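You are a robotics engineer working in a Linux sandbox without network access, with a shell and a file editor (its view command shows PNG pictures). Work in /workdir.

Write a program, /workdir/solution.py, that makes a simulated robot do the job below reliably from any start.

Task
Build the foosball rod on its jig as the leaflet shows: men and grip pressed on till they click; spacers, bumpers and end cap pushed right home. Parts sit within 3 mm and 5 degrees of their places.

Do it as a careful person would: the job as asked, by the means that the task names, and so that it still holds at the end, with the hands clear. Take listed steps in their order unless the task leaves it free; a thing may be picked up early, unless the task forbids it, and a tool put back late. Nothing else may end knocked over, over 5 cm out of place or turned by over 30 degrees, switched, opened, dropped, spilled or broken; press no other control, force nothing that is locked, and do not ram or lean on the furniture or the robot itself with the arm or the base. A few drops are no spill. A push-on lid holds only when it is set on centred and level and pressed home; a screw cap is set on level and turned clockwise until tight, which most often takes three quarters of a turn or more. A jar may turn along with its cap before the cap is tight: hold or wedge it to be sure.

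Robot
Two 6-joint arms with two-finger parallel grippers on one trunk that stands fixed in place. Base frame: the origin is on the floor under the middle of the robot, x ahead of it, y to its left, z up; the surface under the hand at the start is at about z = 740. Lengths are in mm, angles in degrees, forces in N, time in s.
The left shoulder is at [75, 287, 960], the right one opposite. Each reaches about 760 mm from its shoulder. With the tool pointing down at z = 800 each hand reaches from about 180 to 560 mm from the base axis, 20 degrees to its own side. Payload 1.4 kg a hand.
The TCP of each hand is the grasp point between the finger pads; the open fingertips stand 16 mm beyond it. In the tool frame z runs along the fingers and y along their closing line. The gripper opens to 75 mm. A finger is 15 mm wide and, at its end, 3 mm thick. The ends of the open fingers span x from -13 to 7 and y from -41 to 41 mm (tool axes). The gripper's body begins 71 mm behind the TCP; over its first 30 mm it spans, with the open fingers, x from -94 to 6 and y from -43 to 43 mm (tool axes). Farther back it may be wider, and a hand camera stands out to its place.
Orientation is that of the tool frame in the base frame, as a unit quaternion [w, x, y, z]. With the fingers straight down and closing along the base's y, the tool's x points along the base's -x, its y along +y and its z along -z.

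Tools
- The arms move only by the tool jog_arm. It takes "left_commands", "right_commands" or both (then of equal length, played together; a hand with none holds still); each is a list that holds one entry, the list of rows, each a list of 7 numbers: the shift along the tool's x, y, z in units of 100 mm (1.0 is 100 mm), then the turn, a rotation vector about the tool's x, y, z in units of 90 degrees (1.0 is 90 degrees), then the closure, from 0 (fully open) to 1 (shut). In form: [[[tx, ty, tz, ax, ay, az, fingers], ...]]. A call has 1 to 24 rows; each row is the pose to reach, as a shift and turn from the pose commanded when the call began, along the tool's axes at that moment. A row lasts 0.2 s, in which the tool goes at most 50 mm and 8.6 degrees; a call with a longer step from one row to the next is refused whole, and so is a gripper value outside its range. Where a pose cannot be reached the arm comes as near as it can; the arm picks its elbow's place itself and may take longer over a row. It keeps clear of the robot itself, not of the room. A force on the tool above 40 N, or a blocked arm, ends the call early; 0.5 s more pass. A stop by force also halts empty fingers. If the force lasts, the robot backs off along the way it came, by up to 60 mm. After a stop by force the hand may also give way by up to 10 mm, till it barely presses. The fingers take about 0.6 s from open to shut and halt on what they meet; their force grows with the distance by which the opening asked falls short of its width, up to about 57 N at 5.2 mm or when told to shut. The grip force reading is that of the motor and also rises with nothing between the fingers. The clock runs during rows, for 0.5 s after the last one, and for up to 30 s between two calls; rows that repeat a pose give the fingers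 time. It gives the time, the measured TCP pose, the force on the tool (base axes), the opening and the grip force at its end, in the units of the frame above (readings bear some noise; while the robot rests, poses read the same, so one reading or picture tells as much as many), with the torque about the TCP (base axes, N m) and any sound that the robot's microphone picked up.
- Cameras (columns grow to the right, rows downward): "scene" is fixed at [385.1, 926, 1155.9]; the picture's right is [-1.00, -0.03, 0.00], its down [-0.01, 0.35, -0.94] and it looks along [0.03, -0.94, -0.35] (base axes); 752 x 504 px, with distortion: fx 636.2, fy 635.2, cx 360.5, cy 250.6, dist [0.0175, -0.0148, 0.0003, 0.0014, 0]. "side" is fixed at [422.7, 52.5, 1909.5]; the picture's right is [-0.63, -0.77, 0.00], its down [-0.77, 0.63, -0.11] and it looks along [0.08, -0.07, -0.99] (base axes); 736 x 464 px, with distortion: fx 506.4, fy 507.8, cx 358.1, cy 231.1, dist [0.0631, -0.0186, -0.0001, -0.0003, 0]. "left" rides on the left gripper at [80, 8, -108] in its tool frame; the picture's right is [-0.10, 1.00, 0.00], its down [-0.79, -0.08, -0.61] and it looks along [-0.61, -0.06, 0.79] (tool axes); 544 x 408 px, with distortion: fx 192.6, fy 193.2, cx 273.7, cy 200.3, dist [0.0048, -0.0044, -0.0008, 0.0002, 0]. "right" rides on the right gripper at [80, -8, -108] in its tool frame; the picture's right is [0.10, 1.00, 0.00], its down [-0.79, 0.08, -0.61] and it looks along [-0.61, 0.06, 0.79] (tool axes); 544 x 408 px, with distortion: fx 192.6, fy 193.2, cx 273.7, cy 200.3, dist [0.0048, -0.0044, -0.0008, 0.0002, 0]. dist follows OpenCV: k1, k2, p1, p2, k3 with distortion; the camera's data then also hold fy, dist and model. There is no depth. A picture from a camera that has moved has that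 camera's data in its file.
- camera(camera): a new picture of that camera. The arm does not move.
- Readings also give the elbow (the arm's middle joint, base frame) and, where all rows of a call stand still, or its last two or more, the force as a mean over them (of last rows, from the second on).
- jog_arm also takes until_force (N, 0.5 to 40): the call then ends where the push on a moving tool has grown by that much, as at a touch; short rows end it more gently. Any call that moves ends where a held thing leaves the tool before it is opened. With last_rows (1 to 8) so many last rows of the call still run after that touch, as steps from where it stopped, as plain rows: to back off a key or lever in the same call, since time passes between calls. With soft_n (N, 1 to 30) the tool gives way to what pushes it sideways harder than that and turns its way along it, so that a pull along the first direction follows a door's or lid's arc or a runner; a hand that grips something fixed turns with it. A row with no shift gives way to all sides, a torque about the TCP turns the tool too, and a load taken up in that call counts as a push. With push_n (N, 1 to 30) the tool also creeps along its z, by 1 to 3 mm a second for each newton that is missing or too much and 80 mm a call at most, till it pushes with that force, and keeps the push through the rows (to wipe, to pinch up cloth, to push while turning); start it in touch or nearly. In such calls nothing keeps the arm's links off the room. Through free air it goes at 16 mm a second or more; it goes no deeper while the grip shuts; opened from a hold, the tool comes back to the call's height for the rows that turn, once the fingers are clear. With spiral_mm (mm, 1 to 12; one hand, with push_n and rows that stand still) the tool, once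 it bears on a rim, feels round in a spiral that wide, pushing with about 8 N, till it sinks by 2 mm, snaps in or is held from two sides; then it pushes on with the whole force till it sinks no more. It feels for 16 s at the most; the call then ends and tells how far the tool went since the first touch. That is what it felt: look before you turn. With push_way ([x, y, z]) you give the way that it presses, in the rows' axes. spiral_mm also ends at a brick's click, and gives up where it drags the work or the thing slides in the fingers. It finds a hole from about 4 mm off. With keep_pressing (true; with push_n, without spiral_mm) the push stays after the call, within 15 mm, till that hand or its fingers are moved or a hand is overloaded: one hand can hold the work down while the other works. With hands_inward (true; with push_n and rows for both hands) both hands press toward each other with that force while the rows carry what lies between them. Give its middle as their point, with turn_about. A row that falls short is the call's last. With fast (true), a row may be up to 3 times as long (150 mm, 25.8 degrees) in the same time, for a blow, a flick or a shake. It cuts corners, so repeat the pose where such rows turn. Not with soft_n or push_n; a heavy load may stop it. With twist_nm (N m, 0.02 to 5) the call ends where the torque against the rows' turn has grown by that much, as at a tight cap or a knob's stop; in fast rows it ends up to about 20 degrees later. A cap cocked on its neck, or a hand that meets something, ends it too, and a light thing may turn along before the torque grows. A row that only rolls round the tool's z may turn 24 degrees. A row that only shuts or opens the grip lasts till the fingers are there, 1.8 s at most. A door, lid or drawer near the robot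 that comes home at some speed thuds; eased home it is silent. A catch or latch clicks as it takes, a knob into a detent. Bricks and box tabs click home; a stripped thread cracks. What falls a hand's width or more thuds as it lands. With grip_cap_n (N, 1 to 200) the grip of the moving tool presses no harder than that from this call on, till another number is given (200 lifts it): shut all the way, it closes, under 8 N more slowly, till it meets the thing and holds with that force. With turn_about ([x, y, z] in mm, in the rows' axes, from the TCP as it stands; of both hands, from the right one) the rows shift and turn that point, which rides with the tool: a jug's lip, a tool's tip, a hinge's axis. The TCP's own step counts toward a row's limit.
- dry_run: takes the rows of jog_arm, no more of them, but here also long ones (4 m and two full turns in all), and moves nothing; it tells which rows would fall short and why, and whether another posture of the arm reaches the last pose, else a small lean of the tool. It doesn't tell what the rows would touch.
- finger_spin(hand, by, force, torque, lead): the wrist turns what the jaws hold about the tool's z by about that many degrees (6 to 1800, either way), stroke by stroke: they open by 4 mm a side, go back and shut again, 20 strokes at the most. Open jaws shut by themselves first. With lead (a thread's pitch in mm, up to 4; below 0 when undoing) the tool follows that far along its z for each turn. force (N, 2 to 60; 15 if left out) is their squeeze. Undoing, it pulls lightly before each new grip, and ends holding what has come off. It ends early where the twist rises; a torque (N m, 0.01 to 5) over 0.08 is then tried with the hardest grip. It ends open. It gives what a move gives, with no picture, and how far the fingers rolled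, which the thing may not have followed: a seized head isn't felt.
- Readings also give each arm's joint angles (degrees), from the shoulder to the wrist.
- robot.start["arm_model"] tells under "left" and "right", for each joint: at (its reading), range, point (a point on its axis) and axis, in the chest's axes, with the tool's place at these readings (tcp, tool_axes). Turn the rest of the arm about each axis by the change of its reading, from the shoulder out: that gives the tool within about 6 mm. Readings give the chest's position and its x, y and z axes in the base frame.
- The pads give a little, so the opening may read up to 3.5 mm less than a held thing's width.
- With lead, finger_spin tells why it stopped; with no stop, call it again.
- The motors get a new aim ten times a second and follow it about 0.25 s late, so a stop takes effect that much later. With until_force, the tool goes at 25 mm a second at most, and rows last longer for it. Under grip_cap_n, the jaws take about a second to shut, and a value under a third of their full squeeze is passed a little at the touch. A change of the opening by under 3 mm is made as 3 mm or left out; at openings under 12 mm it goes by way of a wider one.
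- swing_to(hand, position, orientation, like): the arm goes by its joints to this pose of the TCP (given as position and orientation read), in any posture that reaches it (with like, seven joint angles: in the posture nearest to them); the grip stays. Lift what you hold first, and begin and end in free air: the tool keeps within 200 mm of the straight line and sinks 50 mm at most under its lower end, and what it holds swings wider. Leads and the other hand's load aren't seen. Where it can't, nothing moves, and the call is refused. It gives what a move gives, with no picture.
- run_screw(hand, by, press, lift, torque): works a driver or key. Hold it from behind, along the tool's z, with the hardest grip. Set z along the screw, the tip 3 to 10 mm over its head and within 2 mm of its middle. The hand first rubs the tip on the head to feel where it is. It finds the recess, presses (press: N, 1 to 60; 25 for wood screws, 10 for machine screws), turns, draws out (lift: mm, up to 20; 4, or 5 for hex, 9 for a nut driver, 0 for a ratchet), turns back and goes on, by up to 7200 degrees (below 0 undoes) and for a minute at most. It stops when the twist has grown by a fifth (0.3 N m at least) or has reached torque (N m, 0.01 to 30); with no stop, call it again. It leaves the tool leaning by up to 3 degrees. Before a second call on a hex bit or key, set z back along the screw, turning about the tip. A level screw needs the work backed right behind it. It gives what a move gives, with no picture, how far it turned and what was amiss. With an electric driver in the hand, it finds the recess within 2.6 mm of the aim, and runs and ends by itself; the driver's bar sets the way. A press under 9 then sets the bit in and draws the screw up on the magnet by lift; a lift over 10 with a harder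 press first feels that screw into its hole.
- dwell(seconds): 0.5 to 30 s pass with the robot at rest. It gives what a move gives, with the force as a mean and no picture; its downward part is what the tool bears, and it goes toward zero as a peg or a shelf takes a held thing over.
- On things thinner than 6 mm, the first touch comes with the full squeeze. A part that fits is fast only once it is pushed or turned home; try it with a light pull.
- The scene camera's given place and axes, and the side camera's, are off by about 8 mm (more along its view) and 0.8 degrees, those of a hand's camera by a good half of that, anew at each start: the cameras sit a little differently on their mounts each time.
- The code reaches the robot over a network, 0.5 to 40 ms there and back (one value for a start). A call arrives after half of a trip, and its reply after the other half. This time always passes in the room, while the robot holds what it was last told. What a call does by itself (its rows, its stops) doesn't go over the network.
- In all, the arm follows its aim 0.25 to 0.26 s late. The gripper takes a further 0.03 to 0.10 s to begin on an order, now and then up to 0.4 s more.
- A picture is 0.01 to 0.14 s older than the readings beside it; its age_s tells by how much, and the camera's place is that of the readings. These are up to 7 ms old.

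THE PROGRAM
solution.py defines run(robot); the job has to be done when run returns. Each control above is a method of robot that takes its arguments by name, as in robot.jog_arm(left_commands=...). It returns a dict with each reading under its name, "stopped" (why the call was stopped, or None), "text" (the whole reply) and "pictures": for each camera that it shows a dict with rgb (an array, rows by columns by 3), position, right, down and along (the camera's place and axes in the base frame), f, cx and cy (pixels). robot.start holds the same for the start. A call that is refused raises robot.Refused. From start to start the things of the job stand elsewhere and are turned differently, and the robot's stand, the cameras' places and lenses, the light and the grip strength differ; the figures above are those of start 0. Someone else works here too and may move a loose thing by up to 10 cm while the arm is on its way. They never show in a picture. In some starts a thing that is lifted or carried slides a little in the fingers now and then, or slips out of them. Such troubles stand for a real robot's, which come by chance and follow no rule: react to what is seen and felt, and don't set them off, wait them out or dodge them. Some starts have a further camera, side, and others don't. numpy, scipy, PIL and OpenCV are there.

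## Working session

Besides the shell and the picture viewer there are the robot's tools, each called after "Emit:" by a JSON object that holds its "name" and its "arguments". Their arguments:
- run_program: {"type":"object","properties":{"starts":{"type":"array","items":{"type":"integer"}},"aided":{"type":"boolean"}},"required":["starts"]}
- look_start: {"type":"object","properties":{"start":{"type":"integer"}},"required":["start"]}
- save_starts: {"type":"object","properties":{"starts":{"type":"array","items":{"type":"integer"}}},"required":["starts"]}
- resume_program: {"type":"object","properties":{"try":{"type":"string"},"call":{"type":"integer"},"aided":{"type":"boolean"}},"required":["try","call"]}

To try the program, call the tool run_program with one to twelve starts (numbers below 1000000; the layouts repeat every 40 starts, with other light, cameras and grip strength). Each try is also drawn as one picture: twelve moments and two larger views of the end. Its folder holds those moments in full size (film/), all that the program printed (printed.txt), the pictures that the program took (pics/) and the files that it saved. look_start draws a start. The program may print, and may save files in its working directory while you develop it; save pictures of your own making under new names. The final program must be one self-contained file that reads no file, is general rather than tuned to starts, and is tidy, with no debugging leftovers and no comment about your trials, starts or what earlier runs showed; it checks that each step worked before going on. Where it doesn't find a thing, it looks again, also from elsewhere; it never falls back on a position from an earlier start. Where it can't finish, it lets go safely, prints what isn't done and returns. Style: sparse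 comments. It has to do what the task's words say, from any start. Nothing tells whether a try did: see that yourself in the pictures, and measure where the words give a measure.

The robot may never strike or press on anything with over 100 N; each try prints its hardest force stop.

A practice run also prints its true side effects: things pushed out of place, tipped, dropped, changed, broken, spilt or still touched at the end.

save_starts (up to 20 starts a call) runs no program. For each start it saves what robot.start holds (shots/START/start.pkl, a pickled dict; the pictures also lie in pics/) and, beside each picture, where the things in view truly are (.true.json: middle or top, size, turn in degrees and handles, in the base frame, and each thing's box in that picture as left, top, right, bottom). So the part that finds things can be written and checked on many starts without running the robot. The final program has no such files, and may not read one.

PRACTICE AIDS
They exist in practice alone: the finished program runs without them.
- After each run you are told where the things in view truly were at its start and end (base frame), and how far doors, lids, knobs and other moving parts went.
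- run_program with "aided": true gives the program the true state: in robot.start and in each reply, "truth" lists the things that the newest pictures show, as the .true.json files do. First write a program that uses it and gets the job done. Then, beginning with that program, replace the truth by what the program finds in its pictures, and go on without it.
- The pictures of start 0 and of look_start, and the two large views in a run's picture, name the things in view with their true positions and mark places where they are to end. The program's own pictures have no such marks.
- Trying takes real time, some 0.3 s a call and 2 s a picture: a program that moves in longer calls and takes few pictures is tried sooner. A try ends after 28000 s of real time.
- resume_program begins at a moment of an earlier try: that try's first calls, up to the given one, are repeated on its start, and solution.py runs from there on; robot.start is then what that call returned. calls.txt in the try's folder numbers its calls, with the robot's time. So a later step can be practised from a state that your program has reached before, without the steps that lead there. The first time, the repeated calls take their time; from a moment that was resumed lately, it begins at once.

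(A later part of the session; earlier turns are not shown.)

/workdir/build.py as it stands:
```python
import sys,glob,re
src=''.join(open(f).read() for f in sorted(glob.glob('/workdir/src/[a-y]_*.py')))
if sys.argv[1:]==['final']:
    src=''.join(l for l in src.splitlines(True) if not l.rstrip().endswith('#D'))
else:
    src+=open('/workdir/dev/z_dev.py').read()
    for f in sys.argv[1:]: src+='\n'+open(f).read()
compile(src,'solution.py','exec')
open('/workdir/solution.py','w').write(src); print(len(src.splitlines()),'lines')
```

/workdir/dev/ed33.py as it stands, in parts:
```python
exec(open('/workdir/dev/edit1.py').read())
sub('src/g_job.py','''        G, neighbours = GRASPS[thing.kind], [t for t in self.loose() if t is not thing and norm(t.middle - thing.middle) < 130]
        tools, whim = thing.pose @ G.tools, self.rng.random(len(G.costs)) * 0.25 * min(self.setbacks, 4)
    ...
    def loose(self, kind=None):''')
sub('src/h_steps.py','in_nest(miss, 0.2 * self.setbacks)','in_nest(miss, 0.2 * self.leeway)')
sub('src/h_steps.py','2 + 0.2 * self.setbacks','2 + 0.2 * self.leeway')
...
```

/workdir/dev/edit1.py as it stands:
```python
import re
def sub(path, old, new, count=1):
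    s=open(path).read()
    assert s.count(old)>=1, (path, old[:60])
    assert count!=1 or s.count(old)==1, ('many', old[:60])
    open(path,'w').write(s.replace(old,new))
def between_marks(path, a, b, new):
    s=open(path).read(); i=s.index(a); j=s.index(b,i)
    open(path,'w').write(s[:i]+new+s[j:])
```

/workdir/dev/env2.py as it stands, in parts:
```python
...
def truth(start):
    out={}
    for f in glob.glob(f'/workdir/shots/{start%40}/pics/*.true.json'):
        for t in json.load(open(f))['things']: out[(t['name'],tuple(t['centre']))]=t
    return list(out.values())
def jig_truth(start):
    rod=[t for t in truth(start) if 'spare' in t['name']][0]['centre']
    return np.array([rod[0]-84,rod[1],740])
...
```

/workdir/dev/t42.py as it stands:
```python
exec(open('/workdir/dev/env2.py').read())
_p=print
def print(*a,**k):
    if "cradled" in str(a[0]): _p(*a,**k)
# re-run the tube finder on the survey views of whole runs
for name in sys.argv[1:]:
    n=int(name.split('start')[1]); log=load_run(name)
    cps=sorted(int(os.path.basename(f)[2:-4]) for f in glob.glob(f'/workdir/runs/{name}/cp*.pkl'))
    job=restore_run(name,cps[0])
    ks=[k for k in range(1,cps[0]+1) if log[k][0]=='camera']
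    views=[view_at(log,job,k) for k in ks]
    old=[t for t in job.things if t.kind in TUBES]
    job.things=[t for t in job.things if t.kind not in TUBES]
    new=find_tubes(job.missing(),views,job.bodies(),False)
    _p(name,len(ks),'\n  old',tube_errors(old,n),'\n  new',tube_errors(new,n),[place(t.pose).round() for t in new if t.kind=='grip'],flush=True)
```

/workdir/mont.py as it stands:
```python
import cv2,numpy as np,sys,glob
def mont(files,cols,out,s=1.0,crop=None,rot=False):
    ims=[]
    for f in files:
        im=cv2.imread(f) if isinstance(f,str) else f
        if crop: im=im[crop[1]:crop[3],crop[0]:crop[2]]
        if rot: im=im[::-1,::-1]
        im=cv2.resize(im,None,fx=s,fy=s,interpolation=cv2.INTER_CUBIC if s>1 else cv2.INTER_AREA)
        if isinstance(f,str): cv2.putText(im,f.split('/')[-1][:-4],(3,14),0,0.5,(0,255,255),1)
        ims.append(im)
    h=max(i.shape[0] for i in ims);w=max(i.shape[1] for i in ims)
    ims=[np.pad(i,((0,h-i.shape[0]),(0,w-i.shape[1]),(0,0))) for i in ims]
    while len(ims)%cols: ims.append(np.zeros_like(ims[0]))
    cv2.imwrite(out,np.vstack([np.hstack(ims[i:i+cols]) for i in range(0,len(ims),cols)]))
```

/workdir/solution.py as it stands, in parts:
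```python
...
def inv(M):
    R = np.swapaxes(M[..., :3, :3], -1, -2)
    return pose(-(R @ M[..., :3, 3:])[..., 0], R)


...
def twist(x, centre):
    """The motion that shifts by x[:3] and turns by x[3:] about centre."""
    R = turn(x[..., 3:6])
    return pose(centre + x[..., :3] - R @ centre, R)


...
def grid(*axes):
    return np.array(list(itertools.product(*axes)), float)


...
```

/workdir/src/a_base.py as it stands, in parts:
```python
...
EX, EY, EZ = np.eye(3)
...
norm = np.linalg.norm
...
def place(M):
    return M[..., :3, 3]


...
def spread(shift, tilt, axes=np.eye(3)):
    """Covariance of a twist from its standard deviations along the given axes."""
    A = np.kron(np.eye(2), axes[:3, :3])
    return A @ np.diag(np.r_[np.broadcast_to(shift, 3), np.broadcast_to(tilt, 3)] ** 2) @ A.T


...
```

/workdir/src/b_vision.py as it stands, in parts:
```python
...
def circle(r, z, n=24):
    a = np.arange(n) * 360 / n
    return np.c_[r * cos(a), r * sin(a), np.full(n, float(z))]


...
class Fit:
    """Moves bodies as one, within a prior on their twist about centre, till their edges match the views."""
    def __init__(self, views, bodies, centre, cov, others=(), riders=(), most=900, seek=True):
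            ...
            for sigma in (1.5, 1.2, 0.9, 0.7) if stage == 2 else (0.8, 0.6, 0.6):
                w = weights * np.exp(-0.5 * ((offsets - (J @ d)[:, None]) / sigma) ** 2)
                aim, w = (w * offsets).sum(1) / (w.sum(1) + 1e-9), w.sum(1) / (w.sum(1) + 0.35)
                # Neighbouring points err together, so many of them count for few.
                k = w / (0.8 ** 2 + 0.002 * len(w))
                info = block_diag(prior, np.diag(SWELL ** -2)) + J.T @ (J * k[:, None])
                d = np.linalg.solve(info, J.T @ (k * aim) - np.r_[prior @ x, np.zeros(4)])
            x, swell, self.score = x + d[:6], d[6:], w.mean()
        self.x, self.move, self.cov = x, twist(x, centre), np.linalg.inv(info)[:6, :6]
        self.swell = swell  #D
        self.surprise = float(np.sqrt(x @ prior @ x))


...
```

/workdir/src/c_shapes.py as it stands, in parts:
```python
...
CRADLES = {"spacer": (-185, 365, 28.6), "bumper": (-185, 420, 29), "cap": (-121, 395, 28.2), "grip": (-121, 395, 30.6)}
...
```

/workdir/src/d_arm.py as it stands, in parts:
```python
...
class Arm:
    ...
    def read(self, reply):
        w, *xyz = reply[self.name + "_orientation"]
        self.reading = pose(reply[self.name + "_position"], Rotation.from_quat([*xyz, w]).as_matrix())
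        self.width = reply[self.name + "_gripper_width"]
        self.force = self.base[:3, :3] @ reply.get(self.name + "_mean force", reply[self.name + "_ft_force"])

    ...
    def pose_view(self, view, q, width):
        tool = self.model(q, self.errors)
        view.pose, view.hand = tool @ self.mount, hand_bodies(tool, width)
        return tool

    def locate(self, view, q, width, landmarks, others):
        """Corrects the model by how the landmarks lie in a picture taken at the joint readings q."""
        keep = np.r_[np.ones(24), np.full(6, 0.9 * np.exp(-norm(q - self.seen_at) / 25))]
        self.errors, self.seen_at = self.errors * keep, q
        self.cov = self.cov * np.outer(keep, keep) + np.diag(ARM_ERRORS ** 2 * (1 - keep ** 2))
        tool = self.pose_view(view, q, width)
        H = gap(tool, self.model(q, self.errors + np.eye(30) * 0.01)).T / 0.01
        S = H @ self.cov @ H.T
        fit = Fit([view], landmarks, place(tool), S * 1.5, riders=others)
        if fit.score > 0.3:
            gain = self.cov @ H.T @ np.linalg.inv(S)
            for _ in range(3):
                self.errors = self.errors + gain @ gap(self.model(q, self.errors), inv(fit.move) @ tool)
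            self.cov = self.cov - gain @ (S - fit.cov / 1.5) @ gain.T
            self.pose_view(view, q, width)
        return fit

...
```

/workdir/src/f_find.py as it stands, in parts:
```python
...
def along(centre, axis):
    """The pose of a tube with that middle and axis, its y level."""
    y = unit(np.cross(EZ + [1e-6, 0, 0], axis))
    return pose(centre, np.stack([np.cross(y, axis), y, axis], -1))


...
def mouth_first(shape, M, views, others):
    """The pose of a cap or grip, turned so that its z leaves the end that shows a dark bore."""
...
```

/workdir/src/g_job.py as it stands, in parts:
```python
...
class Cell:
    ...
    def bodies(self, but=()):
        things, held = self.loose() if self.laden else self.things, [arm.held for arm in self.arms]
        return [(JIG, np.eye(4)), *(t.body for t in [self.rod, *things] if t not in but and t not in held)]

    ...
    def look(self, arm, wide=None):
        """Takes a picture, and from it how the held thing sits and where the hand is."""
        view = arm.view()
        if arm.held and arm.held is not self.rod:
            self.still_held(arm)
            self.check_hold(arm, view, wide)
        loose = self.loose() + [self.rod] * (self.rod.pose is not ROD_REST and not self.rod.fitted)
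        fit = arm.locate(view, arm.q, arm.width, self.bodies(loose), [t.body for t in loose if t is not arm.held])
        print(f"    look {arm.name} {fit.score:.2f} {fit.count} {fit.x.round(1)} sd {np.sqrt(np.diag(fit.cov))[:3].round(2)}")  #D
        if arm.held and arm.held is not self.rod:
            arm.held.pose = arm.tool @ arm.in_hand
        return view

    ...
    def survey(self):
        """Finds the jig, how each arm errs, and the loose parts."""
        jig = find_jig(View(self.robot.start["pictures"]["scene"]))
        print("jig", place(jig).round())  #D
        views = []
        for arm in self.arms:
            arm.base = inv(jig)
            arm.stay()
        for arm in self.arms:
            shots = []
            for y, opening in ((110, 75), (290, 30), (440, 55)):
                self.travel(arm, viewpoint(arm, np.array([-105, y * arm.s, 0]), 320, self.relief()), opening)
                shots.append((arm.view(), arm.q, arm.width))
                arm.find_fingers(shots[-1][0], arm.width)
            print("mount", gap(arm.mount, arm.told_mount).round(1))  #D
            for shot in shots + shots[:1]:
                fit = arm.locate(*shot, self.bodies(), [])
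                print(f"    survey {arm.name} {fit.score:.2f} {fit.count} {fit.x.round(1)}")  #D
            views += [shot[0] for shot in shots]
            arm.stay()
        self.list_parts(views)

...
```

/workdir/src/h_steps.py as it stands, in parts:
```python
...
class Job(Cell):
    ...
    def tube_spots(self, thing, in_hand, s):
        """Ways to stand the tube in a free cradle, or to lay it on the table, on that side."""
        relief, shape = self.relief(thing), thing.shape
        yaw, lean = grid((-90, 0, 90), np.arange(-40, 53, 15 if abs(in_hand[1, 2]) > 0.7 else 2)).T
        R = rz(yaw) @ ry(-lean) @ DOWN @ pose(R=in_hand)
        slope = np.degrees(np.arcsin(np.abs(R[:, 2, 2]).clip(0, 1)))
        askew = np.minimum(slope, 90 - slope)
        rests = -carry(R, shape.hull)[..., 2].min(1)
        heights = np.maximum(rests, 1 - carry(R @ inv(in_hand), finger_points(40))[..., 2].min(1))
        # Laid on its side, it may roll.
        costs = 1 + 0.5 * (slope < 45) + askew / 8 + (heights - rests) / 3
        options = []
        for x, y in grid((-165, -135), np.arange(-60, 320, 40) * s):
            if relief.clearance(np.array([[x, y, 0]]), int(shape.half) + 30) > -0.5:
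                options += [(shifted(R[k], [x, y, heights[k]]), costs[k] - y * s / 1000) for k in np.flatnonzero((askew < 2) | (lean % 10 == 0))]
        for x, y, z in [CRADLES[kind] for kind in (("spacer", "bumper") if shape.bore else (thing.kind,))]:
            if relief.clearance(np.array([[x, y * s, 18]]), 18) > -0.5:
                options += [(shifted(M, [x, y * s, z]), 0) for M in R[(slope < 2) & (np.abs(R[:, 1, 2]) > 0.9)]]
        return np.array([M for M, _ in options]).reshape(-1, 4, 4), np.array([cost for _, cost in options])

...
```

```bash
cd /workdir; cat > dev/ed35.py <<'EOF'
exec(open('/workdir/dev/edit1.py').read())
between_marks('src/f_find.py','        # A stubby tube','        fit, M = max(fits','''        # The outline alone leaves a stubby tube's axis in doubt, so one near its cradle is also tried as that would hold it.
        cradle = np.array(CRADLES[kind]) * [1, np.sign(M[1, 3]), 1]
        trials = [M, along(cradle, EY)] if norm(place(M) - cradle) < 4 + shape.half / 4 else [M]
        trials = [P if shape.bore else mouth_first(shape, P, views, others) for P in trials]
        fits = [(Fit(best, [(shape, P)], place(P), spread(1.5, 5), others, most=300, seek=False), P) for P in trials]
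        if len(fits) > 1 and norm(place(M) - cradle) + 10 * (abs(M[1, 2]) < 0.97) > 3: print("    cradled", kind, place(M).round(), M[:3, 2].round(2), *(f"{f.score:.2f}" for f, _ in fits))  #D
''')
EOF
python3 dev/ed35.py; grep -n "def explain" -A22 src/f_find.py; (OMP_NUM_THREADS=1 python3 dev/t42.py $(ls runs | grep -E "^034") > v/o1.txt 2>&1 &) ; OMP_NUM_THREADS=1 python3 dev/t42.py $(ls runs | grep -E "^032") > v/o2.txt 2>&1; sleep 5; cat v/o1.txt v/o2.txt | grep -v old | cut -c1-150
```

```text
266:def explain(kinds, centre, views, others):
267-    """For each kind, how well such a tube near centre accounts for the views, and that tube."""
268-    best, options = best_views(views, centre + box(-20, 20, -20, 20, -10, 10), 3), {}
269-    signs = [evidence(view, SHAPES[kinds[0]].material[0], others) for view in best]
270-    for kind in set(kinds):
271-        shape = SHAPES[kind]
272-        M, area = match_tube(shape, best, signs, others, centre, 18 if kind == "grip" else 6)
273-        # The outline alone leaves a stubby tube's axis in doubt, so one near its cradle is also tried as that would hold it.
274-        cradle = np.array(CRADLES[kind]) * [1, np.sign(M[1, 3]), 1]
275-        trials = [M, along(cradle, EY)] if norm(place(M) - cradle) < 4 + shape.half / 4 else [M]
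276-        trials = [P if shape.bore else mouth_first(shape, P, views, others) for P in trials]
277-        fits = [(Fit(best, [(shape, P)], place(P), spread(1.5, 5), others, most=300, seek=False), P) for P in trials]
278-        if len(fits) > 1 and norm(place(M) - cradle) + 10 * (abs(M[1, 2]) < 0.97) > 3: print("    cradled", kind, place(M).round(), M[:3, 2].round(2), *(f"{f.score:.2f}" for f, _ in fits))  #D
279-        fit, M = max(fits, key=lambda f: f[0].score)
280-        options[kind] = area * (0.7 + fit.score / 2), Thing(kind, at_rest(kind, fit.move @ M))
281-        print(f"   tube {centre} {kind} {place(fit.move @ M).round()} {(fit.move @ M)[:3, 2].round(2)} area {area:.0f} fit {fit.score:.2f} {fit.count}")  #D
282-    return options
283-
284-
285-def most_coloured(points, views, material, size, others):
286-    """The point round which the views show most of a colour that the bodies don't account for, or None."""
287-    votes, weight = 0, 2e-4
288-    for view in views:
    cradled grip [-119. -394.   23.] [ 0.03 -1.   -0.05] 0.51 0.53
034_start128 12 
  new s[-0. -0. -0.] 90/90 s[-0.  0. -1.] 0/0 c[ 0. -0.  0.] 90/90 b[-0. -0. -1.] 90/90 b[-0.  0. -0.] 90/90 [array([-121., -395.,   31.])]
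034_start129 12 
  new s[-0. -1. -0.] 90/90 s[-0.  0. -1.] 90/90 b[-0.  1.  0.] 90/90 c[-0.  0.  0.] 90/90 b[-0.  0.  0.] 90/90 [array([-121., -395.,   31.])]
034_start130 12 
  new s[ 0. -1. -0.] 90/90 s[-0.  0. -0.] 90/90 b[-0. -0.  0.] 90/90 c[0. 0. 0.] 90/90 b[-0.  0. -1.] 0/0 [array([-121., -395.,   31.])]
    cradled grip [-120. -394.   26.] [ 0.    1.   -0.01] 0.71 0.71
034_start131 12 
  new s[-0.  0. -1.] 90/90 s[-0. -0. -1.] 90/90 b[0. 0. 0.] 90/90 c[0. 0. 0.] 90/90 b[-0.  0.  0.] 90/90 [array([-121., -395.,   31.])]
034_start132 12 
  new s[-0. -1. -1.] 90/90 s[-0.  0. -0.] 90/90 b[-0.  0.  0.] 90/90 b[-0. -0.  0.] 90/90 c[-0. -0.  0.] 90/90 [array([-121., -395.,   31.])]
    cradled cap [-120.  394.   25.] [ 0.01 -1.    0.06] 0.67 0.68
034_start134 12 
  new s[-0. -0. -1.] 90/90 s[-0.  0. -0.] 90/90 c[0. 0. 0.] 90/90 b[-0.  0.  0.] 90/90 b[-0.  0.  0.] 90/90 [array([-121., -395.,   31.])]
    cradled grip [-120. -395.   28.] [ 0.05 -0.99 -0.1 ] 0.66 0.66
    cradled cap [-120.  395.   25.] [ 0.04  1.   -0.06] 0.63 0.63
    cradled bumper [-185. -419.   25.] [-0.02  1.    0.01] 0.66 0.67
034_start135 12 
  new s[ 0. -0. -0.] 90/90 s[-0. -0. -1.] 90/90 c[-0.  1.  0.] 90/90 b[-0.  0.  0.] 90/90 b[ 0.  1. -1.] 90/90 [array([-120., -394.,   31.])]
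    cradled grip [-119. -394.   27.] [ 0.02 -1.   -0.04] 0.63 0.63
    cradled spacer [-185.  365.   32.] [ 0.04  0.98 -0.2 ] 0.59 0.65
    cradled cap [-120.  395.   25.] [-0.32  0.01  0.95] 0.40 0.64
034_start137 12 
  new s[-0. -1. -0.] 90/90 s[-0.  0. -0.] 90/90 c[-0. -0.  0.] 90/90 b[ 0. -0.  0.] 90/90 b[ 0.  0. -1.] 40/39 [array([-120., -395.,   31.])]
034_start139 12 
  new s[ 0. -1. -0.] 90/90 s[-0.  1. -0.] 90/90 b[-0.  1.  0.] 90/90 c[-1. -1. -0.] 90/90 b[-1.  2. -4.] 27/13 [array([-120., -395.,   31.])]
    cradled cap [-120.  395.   25.] [-0.05 -1.    0.01] 0.69 0.69
034_start142 12 
  new s[-0. -0. -0.] 90/90 s[-1. -0. -1.] 90/90 b[-0.  0. -1.] 82/78 c[0. 0. 0.] 90/90 b[ 0.  0. -1.] 90/90 [array([-121., -394.,   31.])]
    cradled grip [-120. -394.   28.] [-0.01 -1.    0.  ] 0.50 0.52
    cradled cap [-120.  394.   25.] [-0.03 -1.    0.05] 0.71 0.71
034_start143 12 
  new s[-0. -0. -0.] 90/89 s[-0.  1. -0.] 90/90 b[0. 0. 0.] 90/90 b[-0.  0.  0.] 90/90 c[ 0. -0.  0.] 90/90 [array([-121., -395.,   31.])]
    cradled bumper [-185.  420.   26.] [ 0.02 -1.    0.01] 0.59 0.59
    cradled cap [-119.  395.   25.] [-0.04 -1.   -0.01] 0.67 0.67
034_start145 12 
  new s[-0.  0. -0.] 90/90 s[-0. -1. -1.] 0/0 b[0. 0. 0.] 90/90 b[0. 0. 0.] 90/90 c[ 0. -0.  0.] 90/90 [array([-121., -395.,   31.])]
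    cradled grip [-119. -394.   28.] [ 0.02  1.   -0.03] 0.65 0.66
032_start102 12 
  new s[-0. -2. -0.] 90/90 s[-1. -0. -1.] 90/90 c[-0.  0.  0.] 90/90 b[-0.  0. -1.] 90/78 b[ 0.  0. -1.] 90/90 [array([-120., -395.,   31.])]
    cradled grip [-119. -395.   25.] [ 0.04  1.   -0.09] 0.63 0.64
    cradled spacer [-185. -368.   31.] [-0.03 -1.    0.04] 0.58 0.57
    cradled spacer [-186.  368.   31.] [-0.   -1.    0.01] 0.62 0.48
    cradled cap [-120.  394.   25.] [-0.01 -0.99  0.12] 0.68 0.68
032_start103 12 
  new s[-1. -0. -0.] 90/89 s[-0.  1. -0.] 90/90 b[-0.  0.  0.] 90/90 c[0. 0. 0.] 90/90 b[-1.  0.  0.] 90/90 [array([-121., -394.,   31.])]
    cradled spacer [-185. -365.   32.] [ 0.   -1.    0.05] 0.41 0.42
    cradled cap [-120.  395.   25.] [-0.02 -1.    0.02] 0.70 0.70
032_start104 15 
  new s[-0.  0. -0.] 90/90 s[ 0.  0. -0.] 90/90 b[-0.  1.  0.] 90/89 b[-0.  0.  0.] 90/90 c[-0. -0.  0.] 90/90 [array([-121., -395.,   31.])]
    cradled cap [-120.  394.   25.] [-0.04 -1.    0.06] 0.68 0.68
032_start105 12 
  new s[-0.  0. -0.] 90/90 s[-0. -1. -1.] 0/0 b[-0.  1.  0.] 90/90 b[0. 0. 0.] 90/90 c[-0.  0.  0.] 90/90 [array([-121., -395.,   31.])]
    cradled grip [-118. -392.   19.] [-0.01  1.   -0.04] 0.28 0.43
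    cradled spacer [-185.  365.   33.] [-0.01 -1.    0.02] 0.58 0.58
    cradled cap [-120.  395.   24.] [0.   1.   0.02] 0.62 0.63
032_start106 12 
  new s[-1.  0. -1.] 90/90 s[-0. -0. -0.] 90/90 b[0. 0. 0.] 90/90 c[ 0. -0.  0.] 90/90 b[0. 0. 0.] 90/90 [array([-121., -395.,   31.])]
032_start107 15 
  new s[-0. -1. -0.] 90/90 s[-0. -0. -0.] 90/90 c[-1. -0. -0.] 90/90 b[ 0.  0. -0.] 90/90 b[-1.  2.  2.] 33/13 [array([-121., -395.,   31.])]
    cradled grip [-123. -391.   22.] [-0.12 -0.99 -0.01] 0.18 0.48
    cradled cap [-120.  394.   25.] [-0.04 -1.    0.07] 0.65 0.66
032_start108 12 
  new s[-0.  1. -0.] 90/90 s[-0. -0. -0.] 90/90 c[-0. -0.  0.] 90/90 b[-1.  0. -1.] 90/90 b[ 0.  0. -1.] 18/20 [array([-121., -394.,   31.])]
    cradled grip [-119. -394.   28.] [ 0.01 -1.   -0.01] 0.66 0.66
    cradled cap [-120.  394.   25.] [ 0.05  1.   -0.05] 0.69 0.70
032_start109 12 
  new s[-0. -0. -0.] 90/90 s[-0.  0. -0.] 90/90 b[ 0. -0.  1.] 75/76 b[-0.  0.  0.] 90/90 c[-0. -0.  0.] 90/90 [array([-121., -395.,   31.])]
    cradled cap [-120.  395.   25.] [ 0.01 -1.    0.02] 0.65 0.66
032_start116 15 
  new s[ 0.  0. -1.] 90/90 s[ 0.  0. -0.] 51/47 b[0. 1. 0.] 90/90 b[0. 0. 0.] 90/90 c[0. 1. 0.] 90/90 [array([-120., -395.,   31.])]
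032_start122 12 
  new s[ 0. -1. -0.] 90/90 s[-1.  1. -1.] 0/0 c[-0.  0.  0.] 90/90 b[-0.  0. -1.] 90/90 b[-0. -0. -1.] 90/90 [array([-121., -395.,   31.])]
    cradled grip [-118. -391.   27.] [ 0.04  1.   -0.06] 0.54 0.54
    cradled spacer [-184. -366.   32.] [ 0.   -1.    0.08] 0.53 0.51
    cradled spacer [-186.  365.   32.] [ 0.06  1.   -0.05] 0.58 0.58
    cradled bumper [-185.  418.   26.] [0.01 1.   0.06] 0.58 0.58
    cradled cap [-120.  395.   26.] [-0.35  0.05  0.93] 0.42 0.64
032_start123 14 
  new s[ 1. -1. -0.] 90/90 s[-0.  0. -0.] 90/90 b[0. 1. 0.] 90/90 c[-0.  0.  0.] 90/90 b[ 1.  0. -1.] 90/90 [array([-120., -395.,   31.])]
    cradled grip [-120. -394.   27.] [ 0.02 -1.   -0.06] 0.59 0.59
    cradled spacer [-186. -365.   32.] [-0.02  1.   -0.04] 0.62 0.62
    cradled bumper [-188. -415.   29.] [-0.36  0.92  0.15] 0.50 0.25
    cradled cap [-120.  394.   24.] [ 0.01  1.   -0.  ] 0.61 0.61
032_start124 12 
  new s[-1. -0. -0.] 90/90 s[-0. -1.  0.] 82/90 b[ 0. -0. -0.] 40/37 b[-0. -0. -1.] 90/80 c[-0. -0.  0.] 90/90 [array([-120., -394.,   31.])]
```

```bash
cd /workdir; cat > dev/ed36.py <<'EOF'
exec(open('/workdir/dev/edit1.py').read())
sub('src/g_job.py','''        fit = arm.locate(view, arm.q, arm.width, self.bodies(loose), [t.body for t in loose if t is not arm.held])
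        print(f"    look {arm.name} {fit.score:.2f} {fit.count} {fit.x.round(1)} sd {np.sqrt(np.diag(fit.cov))[:3].round(2)}")  #D
''','''        arm.locate(view, arm.q, arm.width, self.bodies(loose), [t.body for t in loose if t is not arm.held])
''')
sub('src/g_job.py','''                fit = arm.locate(*shot, self.bodies(), [])
                print(f"    survey {arm.name} {fit.score:.2f} {fit.count} {fit.x.round(1)}")  #D
''','''                arm.locate(*shot, self.bodies(), [])
''')
sub('src/d_arm.py','''            self.pose_view(view, q, width)
        return fit
''','''            self.pose_view(view, q, width)
        print(f"    look {self.name} {fit.score:.2f} {fit.count} {fit.x.round(1)} sd {np.sqrt(np.diag(fit.cov))[:3].round(2)}")  #D
''')
EOF
python3 dev/ed36.py; python3 build.py final; awk 'length>140{print FILENAME": "FNR": "length": "$0}' solution.py; python3 -m pyflakes solution.py 2>&1 | head; python3 - <<'EOF'
import ast,re,collections
src=open('/workdir/solution.py').read(); tree=ast.parse(src)
names=collections.Counter(re.findall(r'[A-Za-z_]\w*',src))
for n in ast.walk(tree):
    if isinstance(n,(ast.FunctionDef,ast.ClassDef)) and names[n.name]<2: print('unused def',n.name)
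    if isinstance(n,ast.FunctionDef):
        st={x.id for x in ast.walk(n) if isinstance(x,ast.Name) and isinstance(x.ctx,ast.Store)}|{a.arg for a in n.args.args}
        ld={x.id for x in ast.walk(n) if isinstance(x,ast.Name) and isinstance(x.ctx,ast.Load)}
        u=st-ld-{'_','self'}
        if u: print(n.name,u)
for n in tree.body:
    if isinstance(n,ast.Assign):
        for x in ast.walk(n.targets[0]):
            if isinstance(x,ast.Name) and names[x.id]<2: print('unused const',x.id)
attrs=collections.Counter((x.attr,type(x.ctx).__name__) for x in ast.walk(tree) if isinstance(x,ast.Attribute))
print([a for (a,c) in attrs if c=='Store' and (a,'Load') not in attrs])
EOF
```

```text
2193 lines
solution.py: 516: 141:     outer = np.array([circle(radius - back, -half), circle(radius, back - half), circle(radius, half - front), circle(radius - front, half)])
solution.py: 1184: 142:             cover = np.clip(np.minimum(shape.radius - nearest, np.maximum(first, last) - shape.bore + 9 * (not shape.bore)) * 0.7 + 0.5, 0, 1)
solution.py: 1642: 145:                 options += [(shifted(R[k], [x, y, heights[k]]), costs[k] - y * s / 1000) for k in np.flatnonzero((askew < 2) | (lean % 10 == 0))]
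python3.13: No module named pyflakes
unused const TABLE
['x']
```

```bash
cd /workdir; cat > dev/ed37.py <<'EOF'
exec(open('/workdir/dev/edit1.py').read())
sub('src/b_vision.py','''        self.x, self.move, self.cov = x, twist(x, centre), np.linalg.inv(info)[:6, :6]
        self.swell = swell  #D
''','''        self.move, self.cov = twist(x, centre), np.linalg.inv(info)[:6, :6]
        self.x, self.swell = x, swell  #D
''')
sub('src/c_shapes.py','''    outer = np.array([circle(radius - back, -half), circle(radius, back - half), circle(radius, half - front), circle(radius - front, half)])
''','''    profile = (radius - back, -half), (radius, back - half), (radius, half - front), (radius - front, half)
    outer = np.array([circle(r, z) for r, z in profile])
''')
sub('src/f_find.py','''            cover = np.clip(np.minimum(shape.radius - nearest, np.maximum(first, last) - shape.bore + 9 * (not shape.bore)) * 0.7 + 0.5, 0, 1)
            total = total + cover @ value / len(samples)
''','''            inside = np.minimum(shape.radius - nearest, np.maximum(first, last) - shape.bore + 9 * (not shape.bore))
            total = total + np.clip(inside * 0.7 + 0.5, 0, 1) @ value / len(samples)
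''')
sub('src/h_steps.py','''        options = []
        for x, y in grid((-165, -135), np.arange(-60, 320, 40) * s):''','''        some, options = np.flatnonzero((askew < 2) | (lean % 10 == 0)), []
        for x, y in grid((-165, -135), np.arange(-60, 320, 40) * s):''')
sub('src/h_steps.py','''for k in np.flatnonzero((askew < 2) | (lean % 10 == 0))]''','''for k in some]''')
EOF
python3 dev/ed37.py; python3 build.py final; grep -n "fit\.x\|\.swell\b" solution.py; (OMP_NUM_THREADS=1 python3 dev/c1.py 0 $(seq 0 19) > v/o1.txt 2>&1 &) ; OMP_NUM_THREADS=1 python3 dev/c1.py 0 $(seq 20 39) > v/o2.txt 2>&1; sleep 20; cat v/o1.txt v/o2.txt | cut -c1-170
```

```text
2194 lines
0 595 LOOP the rod 7s spare 70 n=19 stage=3+0 spl1 spr~ spr1 bul1 bur1 cal1 grr3
1 545 LOOP the last check 7s spare 78 n=20 stage=4+0 spl1 spr1 bul1 bur1 cal1 grr2
2 595 LOOP the rod 7s spare 61 n=21 stage=4+0 spl1 spl spr1 bul1 bur~ bur1 cal1 grr3
3 645 LOOP the last check 8s spare 27 n=22 stage=6+0 spl1 spr1 bul1 bur~ bur1 cal1 grr4
4 495 LOOP the rod 6s spare 54 n=17 stage=1+0 spl1 spr1 bul1 bur1 cal1 grr2
5 595 LOOP the last check 6s spare 59 n=18 stage=2+0 spl1 spr1 bul1 bur1 cal1 grr3
6 645 LOOP the rod 8s spare 14 n=21 stage=5+0 spl1 spr1 bul1 bur1 cal1 grr4
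7 645 LOOP the last check 7s spare 17 n=20 stage=4+0 spl1 spr1 bul1 bur1 cal1 grr4
8 545 LOOP the last check 7s spare 26 n=20 stage=4+0 spl~ spl1 spr1 bul1 bur1 cal1 grr2
9 645 LOOP the rod 7s spare 29 n=19 stage=3+0 spl1 spr1 bul1 bur2 cal1 grr4
10 645 LOOP the last check 7s spare 13 n=20 stage=4+0 spl1 spr1 bul~ bul1 bur1 cal2 grr3
11 545 LOOP the rod 7s spare 54 n=21 stage=4+0 spl1 spl spr1 bul1 bur1 cal1 grr2
12 545 LOOP the last check 7s spare 50 n=20 stage=2+0 spl1 SHOVE spr1 spr bul1 bur1 cal1 grr3
13 595 LOOP the rod 7s spare 42 n=19 stage=3+0 spl1 spr1 bul1 bur1 cal1 grr3
14 545 LOOP the rod 6s spare 53 n=17 stage=1+0 spl1 spr1 bul1 bur1 cal1 grr2
15 595 LOOP the rod 8s spare 75 n=21 stage=5+0 spl1 spr1 bul1 bur1 cal1 grr3
16 595 LOOP the rod 6s spare 75 n=17 stage=1+0 spl1 spr1 bul1 bur1 cal1 grr3
17 645 LOOP the rod 7s spare 18 n=21 stage=5+0 spl1 spr1 bul1 bur2 cal1 grr4
18 645 FAIL the plain shells: the plain shell lies where it can't be taken 2s spare 25 n=6 stage=2+0 
19 645 LOOP the rod 7s spare 37 n=21 stage=5+0 spl1 spr1 bul1 bur~ bur1 cal1 grr4
20 595 LOOP the last check 7s spare 31 n=20 stage=4+0 spl1 spr1 bul1 bur1 cal1 grr3
21 595 LOOP the last check 6s spare 20 n=18 stage=2+0 spl1 spr1 bul~ bul1 bur1 cal1 grr3
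22 595 LOOP the rod 7s spare 48 n=21 stage=4+0 spl1 spl spr1 bul~ bul1 bur1 cal1 grr3
23 495 LOOP the last check 7s spare 23 n=18 stage=2+0 spl1 spr1 bul1 bur1 cal1 grr2
24 545 LOOP the last check 9s spare 76 n=20 stage=4+0 spl1 spr1 bul1 bur1 cal1 grr2
25 495 LOOP the last check 7s spare 82 n=20 stage=3+0 spl1 spr1 spr bul1 bur1 cal1 grr2
26 495 LOOP the rod 7s spare 53 n=19 stage=3+0 spl1 spr~ spr1 bul1 bur1 cal1 grr2
27 545 LOOP the rod 9s spare 66 n=21 stage=4+0 spl1 spr1 bul1 bur1 bur cal1 grr2
28 495 LOOP the last check 8s spare 33 n=20 stage=4+0 spl1 spr1 bul1 bur~ bur1 cal1 grr2
29 645 LOOP the last check 7s spare 25 n=20 stage=4+0 spl2 spr1 bul2 bur1 cal2 grr3
30 545 LOOP the last check 7s spare 36 n=18 stage=2+0 spl1 spr1 bul1 bur1 cal1 grr2
31 545 LOOP the rod 8s spare 70 n=21 stage=4+0 spl1 spr1 bul1 bur1 bur cal1 grr3
32 645 LOOP the rod 8s spare 17 n=21 stage=5+0 spl1 spr1 bul1 bur2 cal1 grr4
33 695 LOOP the last check 8s spare 13 n=22 stage=4+1 SHOVE spl1 spr2 bul~ bul1 bur2 cal2 grr4
34 545 LOOP the rod 7s spare 18 n=19 stage=3+0 spl1 spr1 bul1 bur~ bur1 cal1 grr2
35 595 LOOP the rod 6s spare 18 n=19 stage=3+0 spl1 spr1 bul~ bul1 bur1 cal1 grr3
36 595 LOOP the rod 7s spare 23 n=21 stage=5+0 spl1 spr~ spr1 bul1 bur1 cal1 grr3
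37 595 LOOP the rod 6s spare 41 n=19 stage=2+0 spl1 spr1 spr bul1 bur1 cal1 grr3
38 595 LOOP the last check 8s spare 38 n=20 stage=4+0 spl1 spr1 bul1 bur1 cal1 grr3
39 545 LOOP the rod 7s spare 17 n=19 stage=2+0 spl1 spr1 bul2 bul bur1 cal1 grr2
```

```bash
cd /workdir; python3 - <<'EOF'
exec(open('/workdir/dev/env2.py').read())
J=jig_truth(18); print(J)
for u in truth(18):
    if 'shell' in u['name'] or 'rod' in u['name']: print(u['name'],np.array(u['centre'])-J,u['yaw'],u['tilt'])
EOF
ls shots/18/pics; ls runs | grep -E "start(18|58|98|138)$"; OMP_NUM_THREADS=1 python3 dev/c1.py -v 0 18 | cut -c1-200
```

```text
[645. -80. 740.]
plain man shell [ 46. 319.   8.] 21.0 2
plain man shell [-110.  521.    7.] 50.0 0
plain man shell [-170.  262.    7.] -137.0 0
plain man shell [-151.   89.    7.] -91.0 0
plain man shell [110.  22.   7.] 180.0 0
spare foosball rod [84.  0. 30.] 0.0 90
rod bumper [-145.  399.   18.] -1.0 90
rod end cap [-121.  395.   28.] -41.0 90
rod bumper [-182. -388.   21.] -91.0 40
striped man shell [-161.  -16.    7.] 103.0 0
striped man shell [-148.  -91.    7.] -79.0 0
striped man shell [-183. -177.    7.] -114.0 0
striped man shell [ -33. -388.    7.] -31.0 0
striped man shell [-201. -306.    7.] 156.0 0
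000_left.json
000_left.png
000_left.true.json
000_right.json
000_right.png
000_right.true.json
000_scene.json
000_scene.png
000_scene.true.json
000_side.json
000_side.png
000_side.true.json
026_start18
plain at [-158.  249.] -47 left grasp 7 -> 4
plain at [-133.   89.] -1 right grasp 7 -> 0
restage plain at [-123.  532.   14.] left grasp 33 cost 1.8
    stage at [-150.  180.   14.] [ 0.  0. 75.] 1.2813049720687208
plain at [-150.  180.] 75 right grasp 8 -> 1
restage plain at [ 40. 335.  15.] left grasp 75 cost 3.9
    stage at [-150.  180.   14.] [ 0.  0. 75.] 1.3683827000450395
plain at [-150.  180.] 75 right grasp 8 -> 2
18 645 FAIL the plain shells: the plain shell lies where it can't be taken 3s spare 25 n=6 stage=2+0 pll plr pll~ plr pll~ plr
```

View /workdir/shots/18/pics/000_side.png

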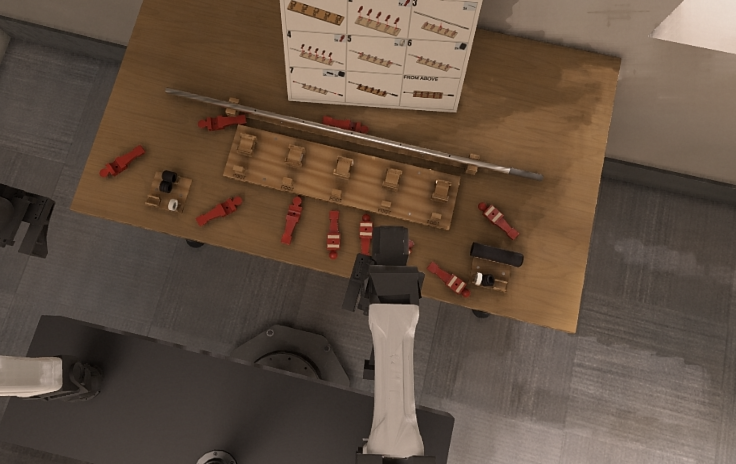

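```bash
cd /workdir; ls runs/026_start18 | head -30; tail -30 runs/026_start18/log.txt | cut -c1-200; python3 - <<'EOF'
exec(open('/workdir/dev/env2.py').read())
for n in range(40):
    J=jig_truth(n)
    for u in truth(n):
        c=np.array(u['centre'])-J
        if 'rod' not in u['name'][:20] or 'spare' not in u['name']:
            if c[0]>20 and 'spare' not in u['name']: print(n,J[:2],u['name'],c,u['yaw'],u['tilt'])
EOF
```

```text
calls.txt
cp116.pkl
cp150.pkl
cp212.pkl
cp231.pkl
cp25.pkl
cp252.pkl
cp333.pkl
cp384.pkl
cp409.pkl
cp427.pkl
cp457.pkl
cp475.pkl
cp499.pkl
cp529.pkl
cp75.pkl
cp98.pkl
film
film.png
log.pkl
log.txt
pics
printed.txt
solution.py
    travel [ 1.6  1.  -0.7 -0.2 -0.3 -0. ]
    [pic 511]    look left 0.63 900 [-0.3  0.3 -0.3  0.  -0.1  0.1] sd [0.42 0.34 0.62]
    travel [ 0.   1.2  0.4 -0.1 -0.1 -0.2]
    [pic 513]    look right 0.58 900 [-0.3 -0.4 -0.4 -0.1 -0.1  0. ] sd [0.36 0.46 0.35]
    travel [-0.3 -1.2 -1.4 -0.1 -0.  -0.4]
    [pic 515]    look right 0.57 900 [ 0.   0.  -0.3  0.  -0.  -0. ] sd [0.37 0.37 0.54]
    travel [-0.1 -0.4 -1.8  0.3  0.  -0.1]
    [pic 517]    look right 0.59 900 [-0.   0.  -0.1 -0.  -0.1  0. ] sd [0.4  0.39 0.66]
   gone bumper [-182. -388.   20.] 0.35
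   shell [95.  12.5  7. ] 90 0.29 0.29
   shell [95.  12.5  7. ] 90 0.29 0.22 0.12 0.34 -0.18 -0.09 -0.17 -0.16
   shell [77.5 15.  19. ] 90 0.37 0.31 0.30 0.28 0.21 0.27 0.30 0.16
   shell [55.  17.5 34. ] 90 0.35 0.29 0.20 0.33 0.29 0.15 0.18 0.26
   tube [-188. -388.   26.] bumper [-182. -388.   20.] [-0.13  0.61 -0.78] area 584 fit 0.51 246
    travel [-0.   0.3 -0.1 -0.1  0.   0.1]
    [pic 519]    look right 0.57 650 [ 0.  -0.3  0.2  0.   0.   0. ] sd [0.19 0.23 0.51]
    travel [0.3 0.5 0.  0.3 0.1 0.1]
    [pic 521]    look right 0.55 900 [ 0.2 -0.6 -0.1  0.   0.1 -0. ] sd [0.25 0.26 0.47]
    travel [ 0.7 -0.5  0.4 -0.3 -0.  -0.1]
    [pic 523]    look right 0.55 544 [ 0.1  0.   1.1 -0.  -0.  -0.2] sd [0.18 0.27 0.43]
   shell [102.5  27.5   7. ] 270 0.34 0.42
   shell [102.5  27.5   7. ] 270 0.34 0.30 0.31 0.46 -0.11 -0.10 -0.08 -0.28
   shell [77.5  0.  19. ] 270 0.39 0.38 0.34 0.40 0.20 0.43 0.18 0.07
   shell [55.  17.5 34. ] 90 0.31 0.31 0.24 0.21 0.28 0.21 0.22 0.20
   tube [-176. -392.   12.] bumper [-182. -388.   20.] [-0.13  0.61 -0.78] area 815 fit 0.37 202
missing []
Trouble with the plain shells: the plain shell lies where it can't be taken.
== checkpoint 529 t=776.0 cpu=114
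Not done: the plain shells, the rod, the striped shells, the left spacer, the right spacer, the left bumper, the right bumper, the left end cap, the right grip, the last check
== end 531 t=782.9 cpu=114
9 [645. -80.] striped man shell [  22. -345.    7.] 81.0 0
14 [545. 120.] striped man shell [  24. -346.    7.] 111.0 0
18 [645. -80.] plain man shell [ 46. 319.   8.] 21.0 2
18 [645. -80.] plain man shell [110.  22.   7.] 180.0 0
23 [495.  20.] striped man shell [  30. -379.    7.] -166.0 0
30 [545.  70.] striped man shell [  28. -366.    7.] -13.0 0
32 [645. -80.] plain man shell [ 34. 463.   7.] 9.0 0
34 [545. -30.] striped man shell [  31. -369.    7.] 1.0 0
38 [595. -30.] plain man shell [ 22. 416.   7.] 17.0 0
38 [595. -30.] striped man shell [  29. -345.    7.] 95.0 0
```

```bash
cd /workdir; python3 build.py; rm -rf src_bak_035; cp -r src src_bak_035
```

```text
2301 lines
```

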